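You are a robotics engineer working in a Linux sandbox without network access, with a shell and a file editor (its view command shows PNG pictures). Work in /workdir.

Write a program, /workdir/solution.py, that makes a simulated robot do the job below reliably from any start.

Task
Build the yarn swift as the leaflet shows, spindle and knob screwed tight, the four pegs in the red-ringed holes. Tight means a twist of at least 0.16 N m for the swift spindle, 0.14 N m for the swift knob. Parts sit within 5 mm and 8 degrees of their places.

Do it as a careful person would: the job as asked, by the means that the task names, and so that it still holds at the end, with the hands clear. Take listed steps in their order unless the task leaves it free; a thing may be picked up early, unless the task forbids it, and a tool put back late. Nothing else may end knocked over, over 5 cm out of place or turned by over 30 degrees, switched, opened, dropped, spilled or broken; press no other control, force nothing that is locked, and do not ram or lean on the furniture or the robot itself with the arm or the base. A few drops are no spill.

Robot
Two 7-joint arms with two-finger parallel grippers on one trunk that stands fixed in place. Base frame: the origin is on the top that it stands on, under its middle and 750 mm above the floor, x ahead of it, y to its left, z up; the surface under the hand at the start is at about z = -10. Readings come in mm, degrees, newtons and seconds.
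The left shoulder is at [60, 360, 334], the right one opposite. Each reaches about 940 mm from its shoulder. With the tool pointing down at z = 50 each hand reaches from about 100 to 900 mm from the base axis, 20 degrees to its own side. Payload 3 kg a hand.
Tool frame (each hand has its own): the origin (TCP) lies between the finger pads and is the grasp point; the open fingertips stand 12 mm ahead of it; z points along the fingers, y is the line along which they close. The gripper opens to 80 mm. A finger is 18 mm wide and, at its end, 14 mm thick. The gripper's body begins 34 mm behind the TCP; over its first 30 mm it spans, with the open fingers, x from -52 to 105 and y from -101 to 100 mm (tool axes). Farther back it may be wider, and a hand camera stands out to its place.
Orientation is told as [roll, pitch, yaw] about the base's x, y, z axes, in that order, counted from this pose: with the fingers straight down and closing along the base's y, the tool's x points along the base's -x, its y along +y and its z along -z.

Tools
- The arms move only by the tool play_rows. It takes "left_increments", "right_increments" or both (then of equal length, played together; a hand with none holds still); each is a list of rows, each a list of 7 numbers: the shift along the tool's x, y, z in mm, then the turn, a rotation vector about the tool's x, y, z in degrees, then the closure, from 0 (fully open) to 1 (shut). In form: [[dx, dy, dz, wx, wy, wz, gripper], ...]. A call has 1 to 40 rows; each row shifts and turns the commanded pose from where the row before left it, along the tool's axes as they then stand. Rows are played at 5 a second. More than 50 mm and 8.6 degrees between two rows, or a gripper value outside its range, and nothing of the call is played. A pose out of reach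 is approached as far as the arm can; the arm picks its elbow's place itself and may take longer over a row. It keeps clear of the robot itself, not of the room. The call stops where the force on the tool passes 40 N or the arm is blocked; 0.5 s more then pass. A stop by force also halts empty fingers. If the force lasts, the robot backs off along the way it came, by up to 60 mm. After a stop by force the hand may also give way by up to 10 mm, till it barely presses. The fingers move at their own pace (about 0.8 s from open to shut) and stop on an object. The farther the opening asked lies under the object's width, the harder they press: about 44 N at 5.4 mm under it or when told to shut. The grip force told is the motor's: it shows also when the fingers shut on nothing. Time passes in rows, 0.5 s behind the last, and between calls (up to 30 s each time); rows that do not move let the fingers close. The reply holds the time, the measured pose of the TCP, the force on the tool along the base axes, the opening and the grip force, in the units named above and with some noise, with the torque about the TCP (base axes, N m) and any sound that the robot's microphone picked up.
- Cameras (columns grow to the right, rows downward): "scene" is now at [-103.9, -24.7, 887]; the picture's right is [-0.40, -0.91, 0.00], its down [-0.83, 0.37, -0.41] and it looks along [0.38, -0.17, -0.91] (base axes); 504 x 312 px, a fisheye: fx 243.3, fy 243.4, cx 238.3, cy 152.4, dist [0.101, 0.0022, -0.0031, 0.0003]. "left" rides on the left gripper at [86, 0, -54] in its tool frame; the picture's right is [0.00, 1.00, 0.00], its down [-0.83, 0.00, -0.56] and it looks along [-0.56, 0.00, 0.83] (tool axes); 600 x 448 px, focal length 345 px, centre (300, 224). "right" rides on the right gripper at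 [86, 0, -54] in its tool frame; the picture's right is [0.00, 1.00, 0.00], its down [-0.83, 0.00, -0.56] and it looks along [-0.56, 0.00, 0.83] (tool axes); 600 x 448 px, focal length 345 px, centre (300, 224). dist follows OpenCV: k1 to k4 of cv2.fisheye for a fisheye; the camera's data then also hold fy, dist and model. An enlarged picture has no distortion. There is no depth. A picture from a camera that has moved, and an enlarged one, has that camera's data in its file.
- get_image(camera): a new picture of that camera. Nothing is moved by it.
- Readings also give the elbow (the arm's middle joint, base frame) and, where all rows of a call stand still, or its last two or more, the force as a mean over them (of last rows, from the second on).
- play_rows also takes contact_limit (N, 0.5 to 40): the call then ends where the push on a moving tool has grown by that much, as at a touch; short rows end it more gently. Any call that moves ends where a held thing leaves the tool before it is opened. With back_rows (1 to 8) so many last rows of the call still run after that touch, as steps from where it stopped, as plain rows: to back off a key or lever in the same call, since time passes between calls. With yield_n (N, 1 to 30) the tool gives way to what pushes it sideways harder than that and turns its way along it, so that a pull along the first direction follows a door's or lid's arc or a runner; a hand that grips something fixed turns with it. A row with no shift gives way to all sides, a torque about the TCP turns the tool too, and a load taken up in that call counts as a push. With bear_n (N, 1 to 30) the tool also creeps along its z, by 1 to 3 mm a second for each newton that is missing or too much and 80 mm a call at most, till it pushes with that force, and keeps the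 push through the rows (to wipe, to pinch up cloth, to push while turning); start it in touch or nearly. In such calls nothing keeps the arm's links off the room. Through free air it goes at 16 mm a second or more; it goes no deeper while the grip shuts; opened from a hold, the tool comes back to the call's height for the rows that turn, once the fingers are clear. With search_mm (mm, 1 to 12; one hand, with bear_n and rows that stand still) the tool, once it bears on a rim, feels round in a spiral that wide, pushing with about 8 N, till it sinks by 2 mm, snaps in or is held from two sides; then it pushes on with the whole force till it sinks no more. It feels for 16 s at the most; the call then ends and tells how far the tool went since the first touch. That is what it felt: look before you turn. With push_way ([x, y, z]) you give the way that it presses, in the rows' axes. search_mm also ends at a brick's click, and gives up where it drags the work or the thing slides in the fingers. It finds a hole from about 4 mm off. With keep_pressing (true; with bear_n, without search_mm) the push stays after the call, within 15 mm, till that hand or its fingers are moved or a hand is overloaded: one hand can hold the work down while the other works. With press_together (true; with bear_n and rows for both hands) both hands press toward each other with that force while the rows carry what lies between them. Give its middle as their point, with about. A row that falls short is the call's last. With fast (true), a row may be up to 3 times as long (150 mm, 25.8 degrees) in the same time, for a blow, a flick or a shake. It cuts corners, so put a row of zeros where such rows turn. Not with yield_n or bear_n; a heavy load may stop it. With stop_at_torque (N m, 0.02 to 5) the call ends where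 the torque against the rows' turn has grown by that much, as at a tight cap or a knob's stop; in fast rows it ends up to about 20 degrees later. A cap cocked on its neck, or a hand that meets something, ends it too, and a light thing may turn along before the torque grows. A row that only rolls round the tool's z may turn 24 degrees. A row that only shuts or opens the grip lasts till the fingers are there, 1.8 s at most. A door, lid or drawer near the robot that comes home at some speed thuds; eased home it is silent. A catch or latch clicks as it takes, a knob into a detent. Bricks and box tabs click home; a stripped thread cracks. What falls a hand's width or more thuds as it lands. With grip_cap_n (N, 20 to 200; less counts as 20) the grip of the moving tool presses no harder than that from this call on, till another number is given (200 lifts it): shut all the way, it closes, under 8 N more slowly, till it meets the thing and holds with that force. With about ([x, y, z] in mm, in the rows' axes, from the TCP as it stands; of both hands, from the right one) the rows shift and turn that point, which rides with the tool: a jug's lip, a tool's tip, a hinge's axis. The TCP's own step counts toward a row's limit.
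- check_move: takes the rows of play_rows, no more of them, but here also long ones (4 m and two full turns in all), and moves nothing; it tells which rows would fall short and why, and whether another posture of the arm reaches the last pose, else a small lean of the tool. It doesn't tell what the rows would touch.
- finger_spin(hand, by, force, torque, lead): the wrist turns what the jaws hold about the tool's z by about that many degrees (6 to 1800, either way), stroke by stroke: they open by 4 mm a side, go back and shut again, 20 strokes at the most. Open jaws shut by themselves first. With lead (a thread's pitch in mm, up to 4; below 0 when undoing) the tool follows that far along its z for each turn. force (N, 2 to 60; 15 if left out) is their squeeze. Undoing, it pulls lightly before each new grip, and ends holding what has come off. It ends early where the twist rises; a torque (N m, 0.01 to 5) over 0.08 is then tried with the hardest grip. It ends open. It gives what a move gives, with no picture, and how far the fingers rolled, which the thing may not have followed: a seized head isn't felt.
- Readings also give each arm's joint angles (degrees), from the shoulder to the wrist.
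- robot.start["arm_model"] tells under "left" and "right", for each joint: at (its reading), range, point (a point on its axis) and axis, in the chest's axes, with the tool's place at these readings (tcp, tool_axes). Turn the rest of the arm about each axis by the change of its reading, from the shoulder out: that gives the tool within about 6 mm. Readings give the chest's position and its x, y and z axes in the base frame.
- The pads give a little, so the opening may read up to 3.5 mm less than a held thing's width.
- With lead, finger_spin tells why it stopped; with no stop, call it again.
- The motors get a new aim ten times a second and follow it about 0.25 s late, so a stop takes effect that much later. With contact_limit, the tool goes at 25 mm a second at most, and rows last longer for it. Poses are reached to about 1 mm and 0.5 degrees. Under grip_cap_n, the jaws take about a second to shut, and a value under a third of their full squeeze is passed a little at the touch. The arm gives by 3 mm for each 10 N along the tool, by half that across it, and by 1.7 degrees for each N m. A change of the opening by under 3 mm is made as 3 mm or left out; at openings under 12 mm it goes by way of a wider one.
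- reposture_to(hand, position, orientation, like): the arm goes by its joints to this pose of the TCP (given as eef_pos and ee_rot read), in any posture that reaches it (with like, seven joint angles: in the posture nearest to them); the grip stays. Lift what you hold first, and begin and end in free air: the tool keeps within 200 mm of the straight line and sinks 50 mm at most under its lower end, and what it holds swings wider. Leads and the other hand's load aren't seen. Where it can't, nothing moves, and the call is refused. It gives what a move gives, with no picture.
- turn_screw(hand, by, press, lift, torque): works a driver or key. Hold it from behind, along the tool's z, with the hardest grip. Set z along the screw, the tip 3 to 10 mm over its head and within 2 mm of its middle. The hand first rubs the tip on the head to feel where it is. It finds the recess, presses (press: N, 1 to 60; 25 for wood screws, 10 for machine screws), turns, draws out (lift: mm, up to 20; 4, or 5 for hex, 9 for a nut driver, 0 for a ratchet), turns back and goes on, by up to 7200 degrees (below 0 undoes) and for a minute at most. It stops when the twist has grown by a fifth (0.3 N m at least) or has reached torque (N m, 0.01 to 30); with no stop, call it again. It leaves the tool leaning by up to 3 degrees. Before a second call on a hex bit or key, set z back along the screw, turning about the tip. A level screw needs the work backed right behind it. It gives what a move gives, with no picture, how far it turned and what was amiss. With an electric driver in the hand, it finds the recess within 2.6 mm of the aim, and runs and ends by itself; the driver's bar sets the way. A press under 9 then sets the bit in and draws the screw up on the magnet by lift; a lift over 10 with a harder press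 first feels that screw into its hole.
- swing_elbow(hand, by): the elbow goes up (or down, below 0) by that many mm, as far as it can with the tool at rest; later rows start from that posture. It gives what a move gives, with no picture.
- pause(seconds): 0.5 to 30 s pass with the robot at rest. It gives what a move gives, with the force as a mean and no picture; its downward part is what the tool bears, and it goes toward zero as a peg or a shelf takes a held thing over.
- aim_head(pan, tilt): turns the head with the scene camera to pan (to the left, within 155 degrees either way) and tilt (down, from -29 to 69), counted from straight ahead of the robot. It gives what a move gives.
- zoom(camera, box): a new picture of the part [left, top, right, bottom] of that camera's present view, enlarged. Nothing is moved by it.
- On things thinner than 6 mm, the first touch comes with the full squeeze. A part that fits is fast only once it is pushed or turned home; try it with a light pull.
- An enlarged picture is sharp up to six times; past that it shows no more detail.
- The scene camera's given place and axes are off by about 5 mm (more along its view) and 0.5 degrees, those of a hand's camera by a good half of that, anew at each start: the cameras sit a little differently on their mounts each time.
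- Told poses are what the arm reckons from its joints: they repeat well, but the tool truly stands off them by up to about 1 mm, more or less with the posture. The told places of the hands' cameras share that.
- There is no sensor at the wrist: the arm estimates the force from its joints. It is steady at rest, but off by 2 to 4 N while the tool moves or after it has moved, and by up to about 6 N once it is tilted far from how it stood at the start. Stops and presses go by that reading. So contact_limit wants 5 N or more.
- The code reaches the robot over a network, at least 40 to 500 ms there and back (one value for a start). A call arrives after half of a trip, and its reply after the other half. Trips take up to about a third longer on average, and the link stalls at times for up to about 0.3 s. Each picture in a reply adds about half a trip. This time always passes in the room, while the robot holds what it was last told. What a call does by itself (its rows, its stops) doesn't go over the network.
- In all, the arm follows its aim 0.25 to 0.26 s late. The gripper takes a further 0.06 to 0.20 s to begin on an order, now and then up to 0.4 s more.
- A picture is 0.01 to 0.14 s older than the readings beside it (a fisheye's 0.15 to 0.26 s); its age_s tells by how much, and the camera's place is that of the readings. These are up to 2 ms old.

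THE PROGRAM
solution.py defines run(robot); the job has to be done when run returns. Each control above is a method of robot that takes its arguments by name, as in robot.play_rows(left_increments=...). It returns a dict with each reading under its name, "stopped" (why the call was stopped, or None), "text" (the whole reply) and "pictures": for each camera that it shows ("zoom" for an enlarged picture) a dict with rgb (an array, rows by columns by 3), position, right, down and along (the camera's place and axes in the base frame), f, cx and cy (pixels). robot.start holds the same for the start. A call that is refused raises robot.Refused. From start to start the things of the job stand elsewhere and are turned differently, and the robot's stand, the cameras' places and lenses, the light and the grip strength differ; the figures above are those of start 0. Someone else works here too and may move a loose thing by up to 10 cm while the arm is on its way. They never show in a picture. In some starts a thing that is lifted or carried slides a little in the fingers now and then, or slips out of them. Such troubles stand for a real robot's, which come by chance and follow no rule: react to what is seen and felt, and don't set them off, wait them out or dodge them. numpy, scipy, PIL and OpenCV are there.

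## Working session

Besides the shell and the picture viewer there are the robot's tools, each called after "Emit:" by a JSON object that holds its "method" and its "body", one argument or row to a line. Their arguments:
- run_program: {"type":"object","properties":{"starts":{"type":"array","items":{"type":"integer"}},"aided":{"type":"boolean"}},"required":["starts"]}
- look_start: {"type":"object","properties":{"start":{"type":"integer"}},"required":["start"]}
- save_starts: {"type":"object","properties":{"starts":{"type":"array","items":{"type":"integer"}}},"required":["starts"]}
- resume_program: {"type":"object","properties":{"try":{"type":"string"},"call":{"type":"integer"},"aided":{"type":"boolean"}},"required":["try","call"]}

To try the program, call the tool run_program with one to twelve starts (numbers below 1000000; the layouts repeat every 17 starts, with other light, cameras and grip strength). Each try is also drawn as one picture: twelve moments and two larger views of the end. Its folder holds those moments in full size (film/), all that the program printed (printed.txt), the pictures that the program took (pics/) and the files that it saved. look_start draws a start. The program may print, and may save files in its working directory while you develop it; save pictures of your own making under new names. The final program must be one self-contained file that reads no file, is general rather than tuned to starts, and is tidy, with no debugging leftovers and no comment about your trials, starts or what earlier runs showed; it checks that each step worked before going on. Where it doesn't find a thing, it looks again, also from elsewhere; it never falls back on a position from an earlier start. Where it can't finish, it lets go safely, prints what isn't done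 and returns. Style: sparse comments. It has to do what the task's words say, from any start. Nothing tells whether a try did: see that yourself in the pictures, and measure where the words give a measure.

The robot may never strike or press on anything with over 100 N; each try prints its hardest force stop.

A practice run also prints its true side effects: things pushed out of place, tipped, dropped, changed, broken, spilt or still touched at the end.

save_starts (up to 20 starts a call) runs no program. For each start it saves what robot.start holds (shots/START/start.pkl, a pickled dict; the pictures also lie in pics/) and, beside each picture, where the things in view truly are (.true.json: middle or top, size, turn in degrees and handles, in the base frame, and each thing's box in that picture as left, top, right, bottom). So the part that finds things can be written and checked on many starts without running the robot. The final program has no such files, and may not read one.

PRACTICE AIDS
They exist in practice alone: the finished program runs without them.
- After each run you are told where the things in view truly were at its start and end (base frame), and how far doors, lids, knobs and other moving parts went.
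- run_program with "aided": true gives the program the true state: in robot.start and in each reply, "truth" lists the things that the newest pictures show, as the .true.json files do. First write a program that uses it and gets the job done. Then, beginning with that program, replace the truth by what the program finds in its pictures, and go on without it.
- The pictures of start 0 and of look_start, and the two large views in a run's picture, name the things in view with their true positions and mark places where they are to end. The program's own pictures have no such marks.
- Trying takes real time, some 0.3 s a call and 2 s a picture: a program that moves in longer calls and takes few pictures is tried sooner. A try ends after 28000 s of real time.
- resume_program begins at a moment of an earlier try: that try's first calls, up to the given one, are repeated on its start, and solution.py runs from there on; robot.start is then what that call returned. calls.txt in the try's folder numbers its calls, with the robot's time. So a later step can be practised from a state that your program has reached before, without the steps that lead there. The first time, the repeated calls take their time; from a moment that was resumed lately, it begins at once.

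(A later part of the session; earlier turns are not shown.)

```bash
cd /workdir && cat src/p3_vision.py src/p4_kinematics.py
```

```text
# ---------------------------------------------------------------- seeing

class View:
    """One undistorted picture with its camera, and the solids that may hide things in it."""

    def __init__(self, picture, correction=np.eye(4), blockers=()):
        self.pose = correction @ frame(picture['position'], picture['along'], np.array(picture['right']))
        self.f, self.middle = picture['f'], np.array([picture['cx'], picture['cy']]) - .5
        mix = np.array([[.33, .33, .33], [.8, -.8, 0], [.3, .3, -.6]], np.float32)
        colours = picture['rgb'].astype(np.float32) @ mix.T
        self.colours = colours / (np.median(colours[..., 0]) / 2 + 55)
        self.size = np.array(colours.shape[1::-1])
        self.blockers, self.fields = list(blockers), {}

    @property
    def eye(self):
        return self.pose[:3, 3]

    def pixels(self, points, pose=None):
        p = carry(inv(self.pose if pose is None else pose), points)
        return self.middle + self.f * p[..., :2] / np.maximum(p[..., 2:], 1)

    def frames(self, points, margin=3):
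        uv = self.pixels(points)
        return ((uv > margin) & (uv < self.size - 1 - margin)).all(-1)

    def pixel_size(self, point):
        return max(dot(point - self.eye, self.pose[:3, 2]), 40) / self.f

    def normals(self, edges):
        along = self.pixels(edges[:, :3] + .1 * edges[:, 3:]) - self.pixels(edges[:, :3])
        return unit(along[:, ::-1] * [1, -1])

    def sample(self, pixels, sigma):
        """The blurred colours at an array of pixels."""
        flat = pixels.reshape(-1, 2)
        low = np.clip(flat.min(0) - 3 * sigma - 1, 0, self.size - 2).astype(int)
        high = np.clip(flat.max(0) + 3 * sigma + 2, low + 2, self.size).astype(int)
        patch = cv2.GaussianBlur(self.colours[low[1]:high[1], low[0]:high[0]], (0, 0), sigma)
        grid = np.float32(pixels - low).reshape(-1, *pixels.shape[-2:])
        return cv2.remap(patch, grid, None, cv2.INTER_LINEAR, borderMode=cv2.BORDER_REPLICATE).reshape(*pixels.shape[:-1], 3)

    def field(self, spread):
        """The direction of the edges round each pixel, as a vector of twice their angle."""
        spread = 2 ** (round(2 * np.log2(spread)) / 2)
        if spread not in self.fields:
            sigma, uu, vv, uv = max(.7, spread / 3), 0, 0, 0
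            for channel in cv2.split(self.colours):
                smooth = cv2.GaussianBlur(channel, (0, 0), sigma)
                du, dv = (cv2.Sobel(smooth, -1, *way, scale=sigma / 8) for way in ((1, 0), (0, 1)))
                uu, vv, uv = uu + du * du, vv + dv * dv, uv + du * dv
            field = np.dstack([uu - vv, 2 * uv]) / (uu + vv + .02 ** 2 + 3 * np.median(uu + vv))[..., None]
            self.fields = dict([*self.fields.items()][-2:])
            self.fields[spread] = cv2.GaussianBlur(field, (0, 0), spread)
        return self.fields[spread]

    def hides(self, points, solids):
        way, hidden = unit(self.eye - points), np.zeros(len(points), bool)
        far, t = .8 * norm(self.eye - points, axis=1), np.full(len(points), 1.5)
        for _ in range(24):
            room = solid_distance(points + way * np.minimum(t, far)[:, None], solids)
            hidden |= room < -.3
            t += np.maximum(room, 1.5 + .02 * t)
        return hidden

    def expected_edges(self, thing, solids, move=np.eye(4)):
        edges = thing.edges(self.eye, np.clip(7 * self.pixel_size(thing.spot), 1, 4), move)
        edges = edges[self.frames(edges[:, :3])]
        return edges[~self.hides(edges[:, :3], self.blockers + solids)] if len(edges) else edges

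    def colour(self, points):
        """Median brightness, redness and yellowness at those of the points that are in the picture."""
        points = points[self.frames(points)]
        return np.median(self.sample(self.pixels(points), 1), axis=0) if len(points) else np.zeros(3)

    def nearest_edges(self, edges, reach):
        """For each expected edge point: how far aside a real edge runs, and how clear that is."""
        step = max(1., reach / 6)
        offsets = np.arange(-int(reach / step) - 2, int(reach / step) + 3) * step
        normal = self.normals(edges)[:, None]
        spots = self.pixels(edges[:, :3])[:, None] + normal * offsets[:, None]
        along = 1.5 * step * normal[..., ::-1] * [1, -1]
        left, middle, right = self.sample(np.stack([spots - along, spots, spots + along]), .7 * step)
        strip = (left + middle + right) / 3
        slope = norm(strip[:, 2:] - strip[:, :-2], axis=-1) / 2
        before, peak, after = slope[:, :-2], slope[:, 1:-1], slope[:, 2:]
        sharp = (peak >= before) & (peak > after) & (peak > norm(right - left, axis=-1)[:, 2:-2] / 2)
        aside = offsets[2:-2] + step * (after - before) / np.maximum(2 * (2 * peak - before - after), 1e-6)
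        best = np.arange(len(edges)), (sharp * np.sqrt(peak) * np.exp(-(offsets[2:-2] / reach) ** 2)).argmax(1)
        clear = (sharp * peak ** 2 / (peak ** 2 + .018 ** 2))[best]
        return np.where(clear > 0, aside[best], 0), clear


def ring_and_wood(view, holes, scale):
    """The colours just round some holes and a little farther out."""
    return [view.colour(np.vstack([hole + circle(radius * scale, 0, 3)[:, :3] for hole in holes])) for radius in (8.2, 13)]


def redness(view, hole, scale):
    ring, wood = ring_and_wood(view, [hole], scale)
    return (ring[1] - ring[2]) / (ring[0] + .2) - (wood[1] - wood[2]) / (wood[0] + .2)


def paleness(view, bar):
    ring, wood = ring_and_wood(view, [bar.at(x, 0, Bar.THICK) for x in (-Bar.RINGED, Bar.RINGED)], bar.scale)
    return (wood[0] + .05) / (ring[0] + .05)


def nudge(pivot, x):
    """A small move (shift, rotation vector and perhaps growth) given in the frame `pivot`."""
    return pivot @ shift(x[:3]) @ spin(x[3:6]) @ np.diag([1 + sum(x[6:])] * 3 + [1]) @ inv(pivot)


def solve(observe, spread, reach):
    """Finds the numbers x, expected at 0 +- spread, that lay the model's edges on the pictures' edges.

    observe(x) lists (view, edges, project), where project(x) gives those edges' pixels.
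    Returns x and the share of the expected edges that was seen.
    """
    spread = np.array(spread, float)
    free, x = np.flatnonzero(spread), np.zeros(len(spread))
    for window in reach * np.array([1, .7, .45, .25, .1, 0]):
        terms = []
        for view, edges, project in observe(x):
            if len(edges) < 6:
                continue
            size = view.pixel_size(edges[:, :3].mean(0))
            pixels = max(window / size, 2.5, .6 / size)
            aside, clear = view.nearest_edges(edges, pixels)
            normal, here = view.normals(edges), project(x)
            J = np.stack([dot(project(x + .001 * np.eye(len(x))[i]) - here, normal) / .001 for i in free], 1)
            terms.append(np.column_stack([aside, clear, np.full(len(edges), pixels / 3.5),
                                          np.full(len(edges), min(1, 40 / len(edges))), J]))
        if not terms:
            return x, 0.
        terms = np.vstack(terms)
        (aside, clear, noise, share), J = terms.T[:4], terms[:, 4:]
        miss = aside / 2
        for _ in range(5):
            weight = share * clear / (noise ** 2 + miss ** 2)
            step = np.linalg.solve((J.T * weight) @ J + np.diag(spread[free] ** -2),
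                                   (J.T * weight) @ aside - x[free] / spread[free] ** 2)
            miss = aside - J @ step
        x[free] += step
    return x, float((clear * np.exp(-(miss / noise / 1.6) ** 2)).sum() / (len(miss) + 6))


def fit(view, things, spread, reach, pivot, solids=(), starts=(np.eye(4),)):
    """The move that lays the things on their picture, and its score.

    spread is the doubt in their shift and turn about `pivot`, after one of the starting moves; solids may hide them.
    """
    def attempt(start):
        def observe(x):
            move = start @ nudge(pivot, x)
            edges = np.vstack([view.expected_edges(thing, [*solids] + place_solids(
                move, [solid for other in things if other is not thing for solid in other.solids()]), move) for thing in things])
            yield view, edges, lambda y: view.pixels(carry(start @ nudge(pivot, y) @ inv(move), edges[:, :3]))

        x, score = solve(observe, spread, reach)
        return start @ nudge(pivot, x), score

    return max(map(attempt, starts), key=lambda result: result[1])


def search(view, thing, turns, spots, slack, count, axis=Z):
    """The most promising moves of a thing, from the origin to one of the spots and by one of the turns."""
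    best, which = np.full(len(spots), -1.), np.zeros(len(spots))
    tiles = np.unique(np.floor(spots[:, :2] / (.2 * view.eye[2] + 15 * slack)), axis=0, return_inverse=True)[1].ravel()
    for members in (np.flatnonzero(tiles == i) for i in np.unique(tiles)):
        middle = spots[members].mean(0)
        moves = np.float32((spots[members] - middle) @ view.pose[:3, :3])
        field = view.field(slack / view.pixel_size(middle + thing.spot))
        for turn in turns:
            edges = thing.edges(view.eye, 2.5 * slack, shift(middle) @ spin(axis, turn))
            edges = edges[::max(1, len(edges) // 50)]
            if not len(edges):
                continue
            p = np.float32(carry(inv(view.pose), edges[:, :3]))
            zoom = np.float32(view.f) / np.maximum(p[:, 2] + moves[:, 2:], 1)
            u, v = ((p[:, i] + moves[:, i:i + 1]) * zoom + np.float32(view.middle[i]) for i in (0, 1))
            nu, nv = view.normals(edges).T
            wanted = np.float32(np.stack([nu * nu - nv * nv, 2 * nu * nv], 1))
            wanted -= .85 * wanted.mean(0)  # so that mere parallel lines count for little
            score = cv2.remap(field, u, v, cv2.INTER_LINEAR).reshape(len(members), -1) @ wanted.ravel() / norm(wanted, axis=1).sum()
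            better = score > best[members]
            best[members[better]], which[members[better]] = score[better], turn
    return peaks(best, which, spots, 5 * slack, count, axis)


def peaks(scores, turns, spots, apart, count, axis=Z):
    found = []
    while len(found) < count and len(scores) and scores.max() > .03:
        i = scores.argmax()
        found.append(shift(spots[i]) @ spin(axis, turns[i]))
        scores[norm(spots - spots[i], axis=1) < apart] = -1
    return found


def search_plan(view, marking, rectangles, height, pitch, turns, count):
    """The poses in which weighted rectangles best match what `marking` marks in a plan of the table."""
    grid, matches = np.mgrid[-500:1300:pitch, -1300:1300:pitch, :1][..., 0].T + height * Z, []
    plan = np.float32(marking(view.sample(view.pixels(grid), pitch / 2.5), grid))
    for turn in turns:
        kernel = np.zeros((201, 201), np.float32)
        for x, y, weight in rectangles:
            corners = carry(spin(Z, turn), [(x, y, 0), (-x, y, 0), (-x, -y, 0), (x, -y, 0)])
            cv2.polylines(kernel, [np.int32(corners[:, :2] / pitch + 100.5)], True, weight)
        matches.append(cv2.filter2D(plan, -1, kernel / kernel[kernel > 0].sum(), borderType=cv2.BORDER_CONSTANT).ravel())
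    return peaks(np.max(matches, 0), turns[np.argmax(matches, 0)], grid.reshape(-1, 3), 80, count)


def find_top(view):
    """The pose of the table's top, told by the reddish band that runs round it."""
    def bands(plan, _):
        return np.minimum(5 * cv2.morphologyEx(plan[..., 1] / (plan[..., 0] + .3), cv2.MORPH_TOPHAT, np.ones((6, 6))), 1)
    rims = [(*(TOP[:2] - inset), weight) for inset, weight in ((4, .6), (14, 1), (24, 1), (34, .6), (74, -2), (-36, -1))]
    for top in search_plan(view, bands, rims, 0, 10, np.arange(-66, 67, 1.5), 1):
        return top
    raise Setback('the table was not found')


def find_streaks(view, height, scale, free):
    """The poses in which something of an arm's size stands out from the free part of the table."""
    def streaks(plan, grid):
        plan = np.uint8(np.clip(100 * plan + [0, 100, 100], 0, 255))
        return np.minimum(norm(np.float32(plan) - cv2.medianBlur(plan, 25), axis=-1) / 25, 1) * free(grid)
    rectangles = [(185 * scale, 2, 1), (185 * scale, 8, 1), (210 * scale, 45, -1)]
    return search_plan(view, streaks, rectangles, height, 6, np.arange(0, 180, 3), 3)

# ---------------------------------------------------------------- the robot's body

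SIDES = {'left': 1, 'right': -1}
LOWEST = np.array([-164, -99, -164, 6, -164, -33, -209.])
HIGHEST = np.array([164, 99, 164, 174, 164, 179, 119.])
STROKE = {1: (100., -190.), -1: (-190., 100.)}
REST = np.array([50., -45, 0, 95, 0, 130, -45])
UPPER_ARM, ELBOW, FOREARM, WRIST, HAND = 316., 82.5, 384., 88., 207.
FIXTURES = [drum(55, -20, 75), brick((-30, -32, 75), (80, 32, 135)), drum(70, 800, 1000, x=-135),
            (spin(Y, -12.5) @ shift(0, 0, 460), np.array([0, 0, 460]), 38)]
for _y in (-360, 360):
    FIXTURES += [brick((-100, _y - 95, -20), (150, _y + 95, 5)), drum(64, 0, 390, 60, _y),
                 brick((-25, _y - 5, 0), (60, _y + 5, 130), 70)]
# What each arm's own control keeps it out of: the two bases and the mast.
KEEP_OUT = {side: [brick((-25, 360 * side, 0), (60, 360 * side, 160), 102), drum(107.5, 0, 165, 60, -360 * side),
                   brick((-25, -360 * side, 0), (60, -360 * side, 160), 102),
                   (spin(Y, -12.5) @ shift(0, 0, 620), np.array([0, 0, 300]), 62)] for side in (1, -1)}
# A ball is a middle, a radius and the room wanted round it.
HAND_BALLS = np.array(
    [(0, y, z, 21, 25) for y in range(-81, 82, 27) for z in (-55, -78)]
    + [(-34, 0, -66, 21, 25), (48, 0, -66, 22, 25), (87, 0, -58, 27, 25)]
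    + [(0, y, -125, 30, 25) for y in (-55, 55)] + [(0, 0, z, 48, 30) for z in (-130, -175, -225)], float)
LINK_BALLS = 10
ROLLING_BALLS = np.array([(87 * np.cos(a), 87 * np.sin(a), -62, 29, 35) for a in np.radians(range(0, 360, 24))])


def finger_balls(gap):
    return np.array([(0, side * (gap / 2 + out), z, r, 10) for side in (-1, 1)
                     for out, z, r in ((7, 4, 8.5), (9, -10, 10.5), (13, -25, 13))])


def finger_solids(gap):
    return [brick((-x, side * (gap / 2 + out) - out, low), (x, side * (gap / 2 + out) + out, high))
            for side in (-1, 1) for x, out, low, high in ((9.5, 7.7, -6, 12.7), (10, 10, -18, -6), (11, 14, -45, -18))]


def pad_edges(gap):
    """The edges of the dark finger pads that the hand's camera sees, in the tool's frame."""
    lines = [((8.8, 2, 9.6), (8.8, 8, 9.6)), ((8.8, 9.36, -4), (8.8, 9.36, 8)), ((8.8, 2, -5.46), (8.8, 6, -5.46)),
             ((7, 8.17, -5.46), (-7, 8.17, -5.46)), ((-8.7, 1.5, -5.46), (-8.7, 6.5, -5.46))]
    return np.vstack([stroke(*(np.add(line, (0, gap / 2, 0)) * (1, side, 1)), .6) for line in lines for side in (-1, 1)])


def place_balls(T, balls):
    middles = carry(T, balls[:, :3])
    return np.concatenate([middles, np.broadcast_to(balls[:, 3:], middles.shape[:-1] + (2,))], -1)


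def ball_solids(balls):
    return [drum(r, z - .8 * r, z + .8 * r, x, y) for x, y, z, r, _ in balls]


def ball_distance(balls, others):
    """Room between each ball's middle and the nearest of the other balls."""
    return (norm(balls[..., :, None, :3] - others[..., None, :, :3], axis=-1) - others[..., None, :, 3]).min(-1)


def outward(point):
    """The level direction away from the nearer shoulder."""
    return unit(np.array([point[0] - 60, point[1] - np.copysign(360, point[1]), 0]))


def turned(v, axis, angle):
    a = np.radians(angle)[:, None]
    return v * np.cos(a) + np.cross(axis, v) * np.sin(a) + axis * dot(axis, v)[:, None] * (1 - np.cos(a))


def signed_angle(a, b, axis):
    return np.degrees(np.arctan2(dot(np.cross(a, b), axis), dot(a, b)))


class Linkage:
    """Kinematics of one arm, for many postures at once."""

    def __init__(self, side):
        self.shoulder = np.array([60., 360. * side, 334.])
        self.sense = np.array([-side, 1] * 3 + [-side], float)

    def chain(self, q):
        """A point on each joint's axis, the axes, and the tool's pose."""
        q = np.atleast_2d(q) * self.sense
        axes = [np.tile(Y, (len(q), 1)), np.tile(Z, (len(q), 1))]
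        for angle in q.T:
            axes.append(turned(axes[-2], axes[-1], angle))
        _, a1, a2, a3, a4, a5, a6, z, y = axes
        shoulder = self.shoulder + 0 * a1
        elbow = shoulder + UPPER_ARM * a3 + ELBOW * np.cross(a4, a3)
        wrist = elbow + FOREARM * a5 - ELBOW * np.cross(a4, a5)
        flange = wrist - WRIST * np.cross(a6, z)
        tool = np.tile(np.eye(4), (len(q), 1, 1))
        tool[:, :3] = np.stack([np.cross(y, z), y, z, flange + HAND * z], -1)
        return (np.stack([shoulder] * 3 + [elbow, wrist, wrist, flange], 1),
                np.stack([a1, a2, a3, a4, a5, a6, z], 1), tool)

    def balls(self, q):
        """Balls that cover the links, the shoulder's two first, and the tool's pose."""
        points, axes, tool = self.chain(q)
        joint, along, offset, radius = np.array([
            (0, 1, -65, 60), (0, 1, 65, 60), (0, 2, 220, 62), (3, 3, -45, 62), (3, 3, 45, 62),
            (4, 4, -290, 62), (4, 4, -210, 62), (4, 4, -130, 62), (4, 5, -50, 55), (4, 5, 50, 55)]).T
        middle = points[:, joint] + axes[:, along] * offset[:, None]
        return np.dstack([middle, radius + 0 * middle[..., 0], 40 + 0 * middle[..., 0]]), tool

    def postures(self, T, step=2.):
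        """All postures that put the tool at T, stepping through the last joint."""
        q7 = np.tile(np.arange(LOWEST[6], HIGHEST[6], step) * self.sense[6], 2)
        branch = np.repeat([1, -1], len(q7) // 2)
        x, y, z, p = T[:3].T
        cos, sin = np.cos(np.radians(q7))[:, None], np.sin(np.radians(q7))[:, None]
        x6, a6 = cos * x - sin * y, sin * x + cos * y
        span = p - HAND * z + WRIST * x6 - self.shoulder
        a, b = UPPER_ARM * FOREARM - ELBOW ** 2, (UPPER_ARM + FOREARM) * ELBOW
        with np.errstate(invalid='ignore'):
            stretch = (dot(span, span) - UPPER_ARM ** 2 - FOREARM ** 2) / 2 - ELBOW ** 2
            q4 = np.arctan2(b, a) + np.arccos(stretch / np.hypot(a, b))
            cos, sin = np.cos(q4)[:, None], np.sin(q4)[:, None]
            ahead = UPPER_ARM * cos + ELBOW * sin + FOREARM
            q6 = np.arctan2(-dot(span, x6), span @ z) + branch * np.arccos(
                ahead[:, 0] / np.hypot(dot(span, x6), span @ z))
        a5 = np.cos(q6)[:, None] * z - np.sin(q6)[:, None] * x6
        across = (span - ahead * a5) / (ELBOW * cos - UPPER_ARM * sin - ELBOW)
        a4, a3 = np.cross(a5, across), cos * a5 - sin * across
        found = []
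        for way in (1, -1):
            q1 = np.arctan2(way * a3[:, 1], way * a3[:, 0])
            a2 = np.stack([-np.sin(q1), np.cos(q1), 0 * q1], 1)
            found.append(np.stack([
                np.degrees(q1), way * np.degrees(np.arccos(np.clip(a3[:, 2], -1, 1))),
                signed_angle(a2, a4, a3), np.degrees(q4), signed_angle(a4, a6, a5),
                (np.degrees(q6) + 90) % 360 - 90, q7], 1))
        q = np.vstack(found) * self.sense
        return q[((q > LOWEST) & (q < HIGHEST)).all(1)]

    def follow(self, q, T):
        """The postures after a short move of the tool to T, and by how much they miss it."""
        for _ in range(3):
            points, axes, tool = self.chain(q)
            miss = np.hstack([(T[:3, 3] - tool[:, :3, 3]) / 300, np.radians(rotvec(T @ inv(tool)))])
            J = np.dstack([np.cross(axes, tool[:, None, :3, 3] - points) / 300, axes])
            step = J @ np.linalg.solve(np.swapaxes(J, 1, 2) @ J + 1e-4 * np.eye(6), miss[..., None])
            q = q + np.degrees(step[..., 0]) * self.sense
        return q, norm(miss, axis=1) * 300


def strain(q):
    """How awkward a posture is: elbow swung aside, or joints near their ends."""
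    room = np.minimum(q - LOWEST, HIGHEST - q) - [6, 6, 6, 3, 6, 6, 6]
    cost = abs(q) @ [.02, 0, .15, 0, .1, 0, 0] + 12 * (np.clip(1 - room / [25, 15, 25, 8, 25, 20, 25], 0, 1) ** 2).sum(-1)
    return cost + .15 * np.maximum(abs(q[..., 0]) - 100, 0) + np.where(room.min(-1) < 0, np.inf, 0)
```

```bash
cd /workdir && cat src/p5_arm.py
```

```text
# ---------------------------------------------------------------- one arm

def shortest_way(postures, passable):
    """Indices that lead from the first posture to the second, or None; legs are only checked when needed."""
    length, checked = norm((postures[:, None] - postures) * [1, 1, 1, 1, .6, .6, .3], axis=-1) + 15, set()
    while True:
        before = dijkstra(length, indices=0, return_predecessors=True)[1]
        if before[1] < 0:
            return None
        way = [1]
        while way[0]:
            way.insert(0, before[way[0]])
        legs = set(zip(way, way[1:])) - checked
        if not legs:
            return way
        checked |= legs
        for i, j in legs:
            if not passable(postures[i], postures[j]):
                length[i, j] = length[j, i] = np.inf


class Arm:
    def __init__(self, cell, name):
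        self.cell, self.name, self.side = cell, name, SIDES[name]
        self.linkage = Linkage(self.side)
        self.closure = float(np.clip(1 - self.gap / 80, 0, 1))
        self.load, self.hold, self.grip = None, None, None
        self.trail, self.barred, self.last_route = [], [], []
        picture = cell.robot.start['pictures'][name]
        self.lens = {key: picture[key] for key in ('f', 'cx', 'cy')}
        self.size = np.array(picture['rgb'].shape[1::-1])
        self.mount = inv(self.tool) @ frame(picture['position'], picture['along'], np.array(picture['right']))
        self.mount_error = np.eye(4)

    def reading(self, key):
        return np.array(self.cell.readings[f'{self.name}_{key}'], float)

    @property
    def other(self):
        return next(arm for arm in self.cell.arms if arm is not self)

    @property
    def joints(self):
        return self.reading('joint angles')

    @property
    def gap(self):
        return float(self.reading('finger_gap'))

    @property
    def tool(self):
        turn = Rotation.from_euler('xyz', self.reading('ee_rot'), degrees=True)
        return shift(self.reading('eef_pos')) @ spin(turn.as_rotvec(degrees=True)) @ DOWN

    @property
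    def gripping(self):
        return self.closure == 1 and self.gap > 4

    @property
    def keep_out(self):
        return [(pose, half, radius - min(3 * self.cell.setbacks, 15)) for pose, half, radius in KEEP_OUT[self.side]]

    def tool_balls(self):
        load = [place_balls(self.hold, self.load.balls())] if self.load else []
        return np.vstack([HAND_BALLS, finger_balls(self.gap), *load])

    def body(self, q=None):
        links, tool = self.linkage.balls(self.joints if q is None else q)
        return np.vstack([links[0], place_balls(tool[0], self.tool_balls())])

    # planning

    def crowding(self, q, carried, solids, other):
        """For each posture and ball: 0 with all the room it wants, 1 at a touch."""
        links, tool = self.linkage.balls(q)
        balls = np.hstack([links[:, 2:], place_balls(tool, carried)])
        room = np.minimum(solid_distance(balls[..., :3], solids), ball_distance(balls, other) - 10)
        first, last = links.shape[1] - 2, links.shape[1] - 2 + len(HAND_BALLS)
        room[:, first:] = np.minimum(room[:, first:], ball_distance(balls[:, first:], links[:, :3]) - 15)
        room[:, :last] = np.minimum(room[:, :last], balls[:, :last, 2] - self.cell.table)
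        return np.maximum(1 - (room - balls[..., 3]) / balls[..., 4], 0)

    def reach(self, path, gap, solids, limit=np.inf, other=None, rolling=False):
        """The cost of running the tool through the poses of `path`, and the posture to begin in."""
        carried, solids = np.vstack([HAND_BALLS, finger_balls(gap)] + [ROLLING_BALLS] * rolling), solids + self.keep_out
        poses = [path[-1]] + [T for a, b in zip(path[::-1], path[-2::-1]) for T in between(a, b, 40, 20)[1:]]
        balls = place_balls(np.array(poses), carried)
        if (solid_distance(balls[..., :3], solids) - balls[..., 3] < .1 * balls[..., 4]).any():
            return np.inf, None
        q = self.linkage.postures(path[-1])
        q = q[np.argsort(strain(q))]
        q = q[np.unique(np.round(q[:, [0, 2]] / 25), axis=0, return_index=True)[1]] if len(q) else q
        q = q[np.argsort(strain(q))][:8]
        q = q[strain(q) < limit]
        if not len(q):
            return np.inf, None
        track, cost = [q], strain(q)
        for T in poses[1:]:
            q, miss = self.linkage.follow(q, T)
            swing = abs(q - track[-1]).max(1)
            cost = np.maximum(cost, strain(q) + np.where((miss < .5) & (swing < 30), 0, np.inf))
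            track.append(q)
        other = self.other.body(REST) if other is None else other
        crowding = self.crowding(np.vstack(track), carried, solids, other).reshape(len(track), len(q), -1).max(0)
        cost = cost + 10 * (crowding ** 2).sum(1) + np.where(crowding.max(1) < .9, 0, np.inf)
        return cost.min() + 40 * sum(near(T, old, 60, 20) for T in path for old in self.barred), q[cost.argmin()]

    def route(self, goal, floor, avoid):
        """Postures that lead to `goal` through free air."""
        carried, solids, other = self.tool_balls(), self.cell.solids() + self.keep_out, self.other.body()
        nodes = [self.joints, goal]
        for q, slant in itertools.product(nodes[:2], (0, 1)):
            T = self.linkage.chain(q)[2][0]
            for distance in (40, 80, 120, 160, 200, 240):
                q = self.linkage.follow(np.atleast_2d(q), shift(distance * unit(Z + slant * outward(T[:3, 3]))) @ T)[0][0]
                nodes.append(q)
        for q1, (q2, q4), share in itertools.product(range(-30, 91, 30), ((-35, 138), (-10, 118), (-25, 110)), (0, .5, 1)):
            nodes.append([q1, q2, 0, q4, 0, 180 - q2 - q4, goal[6] + share * (self.joints[6] - goal[6])])

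        def tightness(track):
            balls = place_balls(self.linkage.chain(track)[2], carried)
            depth = floor - (balls[..., 2] - balls[..., 3]).min(1)
            return np.column_stack([self.crowding(track, carried, solids, other), depth / 60])

        def passable(a, b):
            track = np.linspace(a, b, 2 + int(abs(a - b).max() / 3))
            return all(abs(track - q).max(1).min() > 4 for q in avoid) and (tightness(track) <= allowed).all()

        nodes, dice = np.array([*nodes, *self.last_route]), np.random.default_rng(0)
        allowed = np.maximum(tightness(nodes[:2]).max(0) + .05, .3)
        for scatter in (12, 25, 50, 0):
            usable = np.isfinite(strain(nodes)) & (tightness(nodes) <= allowed).all(1)
            nodes = nodes[usable | (np.arange(len(nodes)) < 2)]
            way = shortest_way(nodes, passable)
            if way:
                return nodes[way]
            nodes = np.vstack([nodes, *(nodes[:2, None] + dice.normal(0, scatter, (2, 60, 7)))])
        raise Setback(f'no free way for the {self.name} arm')

    # moving

    def travel(self, goal):
        """Goes to a posture, above all that stands on the table."""
        self.retreat()
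        self.barred.append(self.linkage.chain(goal)[2][0])
        avoid, start = [], self.joints
        for _ in range(3):
            way = self.route(goal, self.cell.floor, avoid)
            steps = [q for a, b in zip(way, way[1:]) for q in np.linspace(a, b, 2 + int(abs(a - b)[:6].max() / 45))[1:]]
            for q in steps:
                if not self.reposture(q):
                    avoid.append((self.joints + q) / 2)
                    break
            else:
                self.barred.pop()
                self.last_route = way
                self.play([[0] * 6])
                return
        if abs(self.joints - start).max() < 1:
            self.creep(self.route(REST, self.cell.floor, [])[1])
        raise Setback(f'the {self.name} arm found no way')

    def creep(self, q):
        """Goes by rows some way toward a posture, out of a spot where joint moves are refused."""
        way = q - self.joints
        track = np.linspace(self.joints, self.joints + way * 30 / max(abs(way).max(), 30), 31)
        self.trace(self.linkage.chain(track)[2], contact_limit=12)

    def reposture(self, q):
        T = self.linkage.chain(q)[2][0]
        angles = Rotation.from_matrix((T @ DOWN)[:3, :3]).as_euler('xyz', degrees=True)
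        try:
            reply = self.cell.call('reposture_to', hand=self.name, position=T[:3, 3].tolist(),
                                   orientation=angles.tolist(), like=q.tolist())
        except self.cell.robot.Refused:
            return False
        if reply['stopped']:
            raise Setback(f'the {self.name} arm was stopped on its way')
        return abs(self.joints - q).max() < 25

    @property
    def parked(self):
        return abs(self.joints - REST).max() < 6

    def park(self):
        if not self.parked:
            self.travel(REST)

    def visit(self, goal):
        self.other.park()
        self.travel(goal)

    def play(self, rows, **options):
        """Plays rows of shift and turn at the present closure; tells why they stopped, if they did."""
        rows = [[*map(float, row), self.closure] for row in rows]
        for first in range(0, len(rows), 40):
            reply = self.cell.call('play_rows', **{f'{self.name}_increments': rows[first:first + 40]}, **options)
            if reply['stopped']:
                return reply['stopped']
        return None

    def move(self, goal, step=30., **options):
        """Moves the tool in a straight line."""
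        return self.trace(between(self.tool, goal, step, 7), **options)

    def trace(self, poses, **options):
        steps = [inv(a) @ b for a, b in zip(poses, poses[1:])]
        return self.play([[*T[:3, 3], *rotvec(T)] for T in steps] + [[0] * 6], **options)

    def go(self, goal, touch=10., exact=False):
        """Moves through air that should be free, and makes sure of arriving."""
        for _ in range(3):
            if near(self.tool, goal, *((.2, .15) if exact else (1.5, 1))):
                return
            start = self.tool
            if self.move(goal, contact_limit=touch):
                self.move(shift(unit(start[:3, 3] - goal[:3, 3]) * 10) @ self.tool)
                break
        if not near(self.tool, goal, 2, 1.5):
            self.barred.append(goal)
            raise Setback(f'the {self.name} hand did not get through')

    def lower(self, goal, force):
        """Moves slowly down to a pose, or till something keeps on bearing the tool; tells how far short it stays."""
        short = np.inf
        while True:
            stopped = self.move(goal, 1.5, contact_limit=force)
            before, short = short, self.tool[2, 3] - goal[2, 3]
            if not stopped or short < 1.5 or short > before - .7:
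                return min(short, before)

    def rise(self, height):
        self.move(shift(0, 0, height) @ self.tool)

    def retreat(self):
        """Goes back through the points that were marked on the way in."""
        while self.trail:
            self.move(shift(self.trail.pop() - self.tool[:3, 3]) @ self.tool, 15)

    def roll(self, angle, sink=0., **options):
        """Turns the tool clockwise about its own axis."""
        count = 1 + int(abs(angle) / 22)
        return self.play([[0, 0, sink / count, 0, 0, angle / count]] * count, **options)

    def wind(self, reading):
        self.roll(self.side * (self.joints[6] - reading))

    @property
    def roll_left(self):
        return self.side * (self.joints[6] - STROKE[self.side][1])

    def turn_about(self, point, angle, sink=0.):
        """Turns the tool clockwise about the upright line through a point."""
        self.trace([shift(point - t * sink * Z) @ spin(Z, -t * angle) @ shift(-point) @ self.tool
                    for t in np.linspace(0, 1, 2 + int(abs(angle) / 8))])

    def open(self, gap):
        self.closure = float(np.clip(1 - gap / 80, 0, 1))
        self.play([[0] * 6] * 2)

    def shut(self, cap=200.):
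        self.closure = 1.
        self.play([[0] * 6] * 3, grip_cap_n=cap)

    # looking

    def faces(self, point):
        p = carry(inv(self.tool @ self.mount), point)
        return (abs(p[:2]) < .9 * p[2] * self.size / 2 / self.lens['f']).all()

    def look(self, points=None, margin=15.):
        """A picture from the hand's camera, enlarged on the given points."""
        tool = self.tool
        box = np.array([[0, 0], self.size])
        if points is not None:
            p = carry(inv(tool @ self.mount), np.atleast_2d(points))
            depth = np.maximum(p[:, 2:], 30)
            uv = [self.lens['cx'], self.lens['cy']] + self.lens['f'] * (p[:, :2] + margin * np.array([[[-1]], [[1]]])) / depth
            low, high = np.clip(uv.min((0, 1)), 0, self.size), np.clip(uv.max((0, 1)), 0, self.size)
            half = self.size / 2 * max(((high - low) / self.size).max(), .22)
            middle = np.clip((low + high) / 2, half, self.size - half)
            box = np.array([middle - half, middle + half])
        picture = self.cell.call('zoom', camera=self.name, box=np.round(box).astype(int).ravel().tolist())['pictures']['zoom']
        links = np.vstack([self.body()[:5], self.other.body()[:LINK_BALLS + len(HAND_BALLS)]])
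        fingers = [solid for arm in self.cell.arms for solid in place_solids(arm.tool, finger_solids(arm.gap))]
        return View(picture, tool @ self.mount_error @ inv(tool), FIXTURES + fingers + ball_solids(links))


def adjust_mount(foot, sights, lens, gap):
    """Fits the foot and the error of a hand camera's mount to pictures of the foot and, last, of the finger pads.

    The unknowns: the foot's move (7), the mount's error (6) and the arm's drift at the far height (2).
    """
    def observe(x, start, chosen):
        for tool, view, far in chosen:
            def move(y):
                y = y + start
                subject = tool if far is None else shift(*(far * y[13:]), 0) @ nudge(foot.pose, y[:7])
                return inv(nudge(tool @ shift(lens), y[7:13])) @ subject
            edges = carry_edges(move(x), pad_edges(gap)) if far is None else view.expected_edges(foot, [], move(x))
            yield view, edges, lambda y: view.pixels(carry(move(y) @ inv(move(x)), edges[:, :3]))

    def improve(start, chosen, spread, reach):
        x, score = solve(lambda x: observe(x, start, chosen), spread, reach)
        return start + x, score

    x, spread = np.zeros(15), [15, 15, 8, 0, 0, 0, .03, 3, 3, 3, .25, .25, .25, .5, .5]
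    for reach in (20, 8, 4):
        x, _ = improve(x, sights[:-1], spread, reach)
    both = np.concatenate([sights[0][0][:3, 2], np.eye(15)[9, 3:]])
    x, _ = max((improve(x + depth * both, sights[-1:], [0] * 7 + [1] * 3 + [0] * 5, 2) for depth in range(-12, 13, 2)),
               key=lambda option: option[1])
    for reach in (3, 1.5):
        x, score = improve(x, sights, spread, reach)
    return foot.moved(nudge(foot.pose, x[:7]), score), nudge(shift(lens), x[7:13])
```

```bash
cd /workdir && cat src/p6_cell.py
```

```text
# ---------------------------------------------------------------- the robot and what it knows

AREA = np.array([(-200., -900.), (850., 900.)])
# The table stands in a corner of the room.
WALLS = [brick((TOP[0] - 20, -2000, -500), (900, 2000, 2000)), brick((-900, -1500, -500), (900, -TOP[1] - 250, 2000))]
LIKELY, SURE = .36, .47


class Cell:
    def __init__(self, robot):
        self.robot, self.readings = robot, robot.start
        self.things, self.built, self.stands, self.mirages = [], [], [], []
        self.lost, self.top, self.walls = {}, None, []
        self.table, self.scale, self.floor = -5., 1., 300.
        self.head_error, self.setbacks = np.eye(4), 0
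        self.arms = [Arm(self, name) for name in SIDES]

    def call(self, name, **arguments):
        reply = getattr(self.robot, name)(**arguments)
        if 'left_eef_pos' in reply:
            self.readings = reply
            for arm in self.arms:
                if arm.load:
                    arm.load.pose = arm.tool @ arm.hold
        return reply

    def seen_solids(self, skip=()):
        return FIXTURES + [solid for thing in self.things if thing not in skip for solid in thing.solids()]

    def solids(self, skip=()):
        return self.seen_solids([*skip] + [arm.load for arm in self.arms]) + self.stands + self.walls

    def on_table(self, points, margin=0.):
        return (abs(carry(inv(self.top), points)) < TOP - margin)[..., :2].all(-1)

    def park(self):
        for arm in sorted(self.arms, key=lambda arm: -arm.side * arm.tool[1, 3]):
            arm.park()

    def overview(self):
        """The table from the head, put together from enlarged pictures."""
        self.park()
        self.call('aim_head', pan=0, tilt=68)
        whole = self.call('get_image', camera='scene')['pictures']['scene']
        size, middle = np.array(whole['rgb'].shape[1::-1]), np.array([whole['cx'], whole['cy']])
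        boxes = [(-.9, -.7, .9, .45)] + [(u - .28, v - .19, u + .28, v + .19) for u in (-.5, .5, 0) for v in (.2, -.15)]
        picture = dict(whole, f=850., cx=850., cy=650., rgb=np.zeros((1050, 1700, 3), np.uint8))
        for box in boxes:
            box = np.clip(middle + whole['f'] * np.reshape(box, (2, 2)), 0, size)
            part = self.call('zoom', camera='scene', box=np.round(box).astype(int).ravel().tolist())['pictures']['zoom']
            k = picture['f'] / part['f']
            warp = np.array([[k, 0, picture['cx'] - .5 - k * (part['cx'] - .5)], [0, k, picture['cy'] - .5 - k * (part['cy'] - .5)]])
            cv2.warpAffine(part['rgb'], warp, (1700, 1050), picture['rgb'], cv2.INTER_LINEAR, cv2.BORDER_TRANSPARENT)
        return View(picture, self.head_error, [solid for arm in self.arms for solid in ball_solids(arm.body())])

    def vantage(self, point, distance):
        """The arm and the posture that suit best for a look at a point."""
        best, solids = (np.inf, None, None), self.solids()
        around = [solid for solid in solids if solid_distance(point, [solid]) > 0]
        for slant, turn, arm in itertools.product((25, 12, 40), range(0, 360, 45), self.arms):
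            extra = .3 * abs(slant - 25) + 3 * arm.parked
            camera = shift(point) @ spin(Z, turn) @ DOWN @ spin(Y, -slant) @ shift(0, 0, -distance) @ spin(Z, 90)
            if extra < best[0] and solid_distance(np.linspace(point, camera[:3, 3], 40)[4:], around).min() > 12:
                cost, q = arm.reach([camera @ inv(arm.mount)], 80, solids, best[0] - extra)
                best = cheapest([best, (cost + extra, arm, q)])
        return best[1:]

    def peer(self, point, distance):
        """Aims a hand's camera at a point; returns that arm, or None where neither can."""
        for _ in range(3):
            arm, q = self.vantage(point, distance)
            with suppress(Setback):
                if arm:
                    arm.visit(q)
                return arm
        return None

    def outlooks(self, spots=()):
        """Pictures of the table: from a hand at the given spots, from the head, then piece by piece from the hands."""
        def glances(points):
            for point in points:
                arm = self.peer(np.append(point[:2], self.table + 50), 420)
                if arm:
                    yield arm.look()

        yield from glances(spots)
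        view = self.overview()
        if self.top is None:
            self.top = find_top(view)
            self.walls = place_solids(self.top, WALLS)
        yield view
        yield from glances(carry(self.top, [(x, y, 0) for y in (0, -430, 430) for x in (150, -200)]))

    def refine(self, view, thing, solids, reach):
        """A copy of a loose thing, moved to where it fits the picture best."""
        unsteady = thing.kind in ('peg', 'leaflet') or thing.kind == 'knob' and lean(thing.pose) > 45
        rise, tip = (4, 6) if thing.form in ('peg', 'washer') else (.4, 1 if unsteady else .1)
        growth = 0 if self.built else .05
        pivot = shift(*thing.middle[:2], self.table if growth else thing.spot[2])
        return thing.moved(*fit(view, [thing], [reach * 2, reach * 2, rise, tip, tip, 4, growth], reach, pivot, solids))

    def candidates(self, view, kind, rest, solids, area=AREA, count=10):
        """The likeliest places of a kind of thing that rests in a given way, the best first."""
        form, T, step, slack = rest
        coarse, spots = (np.mgrid[area[0, 0]:area[1, 0]:pitch, area[0, 1]:area[1, 1]:pitch, :1].reshape(3, -1).T
                         + self.table * Z for pitch in (20, 1.3 * slack))
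        coarse = coarse[self.on_table(coarse, 35) & view.frames(coarse, -20)] + 12 * Z
        seen = cKDTree(coarse[~view.hides(coarse + unit(view.eye - coarse) * 15, view.blockers + solids), :2])
        thing = Thing(kind, form, scaled(T, self.scale), self.scale)

        def free(points):
            return (seen.query(points[..., :2], distance_upper_bound=25)[0] < 25) & self.on_table(points, 45)

        spots = spots[free(spots)]
        if not thing.is_bar:
            moves = search(view, thing, np.arange(0, 360, step), spots, slack, count)
        elif lean(T) < 45:
            rings = [T[:3, 3] for T in search(view, Thing('ring', 'ring', np.eye(4), self.scale), [0], spots, 2., 40)]
            rings.sort(key=lambda ring: -redness(view, ring + 22 * self.scale * Z, self.scale))
            moves = [T for ring in rings[:count // 2]
                     for T in search(view, thing, np.arange(0, 360, step), ring[None], slack, 1)]
        else:
            streaks = find_streaks(view, self.table + 18, self.scale, lambda grid: free(grid) & (solid_distance(grid, solids) > 8))
            moves = [move for T in streaks for turn in range(0, 360, step) for move in search(
                view, thing, heading(T[:3, 0]) + turn + np.arange(-8, 9), spots[norm(spots - T[:3, 3], axis=1) < 70], slack, 4)]
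        sizes = (.95, 1, 1.05) if not self.built else (1,)
        found = [self.refine(view, thing.moved(move * [size, size, size, 1]), solids, 2 * slack)
                 for move in moves for size in sizes]
        for guess in found:
            edges = guess.edges(view.eye, 6)[:, :3]
            shown = view.frames(edges) & ~view.hides(edges, view.blockers + solids)
            others = solids if form in STANDS else solids + self.stands
            apart = solid_distance(guess.middle, others) > 7 and (solid_distance(edges, others) < -3).sum() < .15 * len(edges)
            guess.score *= apart and self.on_table(guess.middle, 35) and shown.mean() ** .4
        return sorted((guess for guess in found if guess.score > LIKELY), key=lambda guess: -guess.score)

    def track(self, arm, thing):
        """Brings a loose thing's pose up to date with the hand's camera; returns the picture if it was seen."""
        solids, guesses = self.seen_solids([thing]), [thing]
        for guess in guesses:
            view = arm.look(guess.spine, 45)
            found = self.refine(view, guess, solids, 7)
            if found.score > SURE and view.hides(found.spine + 25 * unit(view.eye - found.spine), view.blockers).mean() < .6:
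                thing.form, thing.pose, thing.score = found.form, found.pose, found.score
                return view
            if guess is thing:
                area = thing.middle[:2] + [[-270], [270]]
                guesses += self.guesses(arm.look(thing.middle, 190), thing.kind, RESTS[thing.kind], solids, area, 6)[:2]
        return None

    def guesses(self, view, kind, rests, solids, area=AREA, count=10):
        found = [(guess.score + .1 * (rest is RESTS[kind][0]) - norm(guess.middle - self.lost.get(kind, guess.middle)) / 2500, guess)
                 for rest in rests for guess in self.candidates(view, kind, rest, solids, area, count)]
        return [guess for _, guess in sorted(found, key=lambda entry: -entry[0])]

    def discover(self, view, kind, rests):
        """A thing of this kind that the picture suggests and a close look bears out, and the arm that looked."""
        tried = 0
        for guess in self.guesses(view, kind, rests, self.seen_solids()):
            if tried < 2 and not any(old.form == guess.form and norm(old.middle - guess.middle) < 30 for old in self.mirages):
                tried += 1
                self.mirages.append(guess)
                arm = self.peer(guess.middle, 300)
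                close = arm and self.track(arm, guess)
                if close:
                    guess.paleness = paleness(close, guess)
                    return self.mirages.pop(), arm
        return None, None

    def survey(self, kinds):
        """Looks for those of the listed things whose places are not known."""
        views, fresh = [], self.outlooks([*self.lost.values()])

        def pictures():
            yield from list(views)
            for view in fresh:
                views.append(view)
                yield view

        for count, kind in enumerate(kinds, 1):
            if len(self.every(kind)) != kinds[:count].count(kind) - 1:
                continue
            rounds = [RESTS[kind]] if kind in self.lost else [RESTS[kind][:1], RESTS[kind]]
            for view, rests in ((view, rests) for rests in rounds for view in pictures()):
                thing, arm = self.discover(view, kind, rests)
                if thing:
                    self.things.append(thing)
                    self.stands = [stand for stand in self.stands if norm(stand[0][:2, 3] - thing.spot[:2]) > 8]
                    self.lost.pop(kind, None)
                    if kind in kinds[count:]:
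                        views.insert(0, arm.look())
                    break

    def leave_stand(self, thing):
        self.stands += place_solids(thing.pose, STANDS.get(thing.form, []), thing.scale)
        thing.form = thing.kind

    def forget(self, thing):
        self.leave_stand(thing)
        self.things.remove(thing)
        self.lost[thing.kind] = thing.middle
        self.mirages = []

    def every(self, kind):
        return [thing for thing in self.things if thing.kind == kind]

    def orient(self):
        """Finds the leaflet and the foot; the foot tells the kit's size, the table's height and the cameras' errors."""
        self.things, self.head_error, sighted = [], np.eye(4), {}
        for view in self.outlooks():
            for kind in [kind for kind in ('leaflet', 'foot') if kind not in sighted]:
                for guess in self.candidates(view, kind, RESTS[kind][0], self.seen_solids())[:1]:
                    if guess.score > SURE:
                        self.things.append(guess)
                        sighted[kind] = view.eye
            if len(sighted) == 2:
                break
        if 'foot' not in sighted:
            raise Setback('the foot was not found')
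        foot, eye = self.every('foot')[0], sighted['foot']
        measures = [measure for measure in (self.calibrate(arm, foot) for arm in self.arms) if measure]
        if not measures:
            raise Setback('the foot is out of reach')
        self.table, self.scale = np.mean([(measure.spot[2], measure.scale) for measure in measures], axis=0)
        seen = eye + (foot.spot - eye) * self.scale / foot.scale
        foot.pose, foot.scale = shift(*measures[-1].spot[:2], self.table), self.scale
        if eye[2] > 750:
            self.head_error = shift(foot.spot - seen)
        self.built, self.floor = [foot], self.table + 140

    def calibrate(self, arm, foot):
        """Measures the foot and how the hand's camera really sits, from two heights and four rolls of the wrist."""
        top = foot.at(0, 0, 70)
        options = []
        for slant, turn, roll in itertools.product((0, 12, 24, -15, -30), (0, -40, 40), (0, 180)):
            aim = shift(top) @ spin(Z, heading(top - arm.linkage.shoulder) + turn) @ spin(Y, slant) @ spin(Z, roll) @ DOWN
            cost, q = arm.reach([aim @ shift(0, 0, -230), aim @ shift(0, 0, -80)], 24, self.solids(), rolling=True)
            options.append((cost + .2 * abs(slant), q))
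        cost, q = min(options, key=lambda option: option[0])
        if cost == np.inf:
            return None
        arm.mount_error = np.eye(4)
        arm.open(24)
        arm.visit(np.append(q[:6], 90))
        foot, sights = self.refine(arm.look(foot.middle, 130), foot, [], 24), []
        if foot.score < SURE:
            raise Setback('the foot is not where it was seen')
        for far, reading in ((1, 90), (1, -90), (0, -180), (0, 0)):
            arm.wind(reading)
            if len(sights) == 2:
                arm.go(arm.tool @ shift(0, 0, 150), 15)
            arm.play([[0] * 6])
            sights.append((arm.tool, arm.look(foot.middle, 105), far))
        sights.append((arm.tool, arm.look(carry(arm.tool, pad_edges(arm.gap)[:, :3]), 12), None))
        foot, arm.mount_error = adjust_mount(foot, sights, arm.mount[:3, 3], arm.gap)
        if foot.score < SURE:
            raise Setback(f'the {arm.name} camera could not be set true')
        return foot
```

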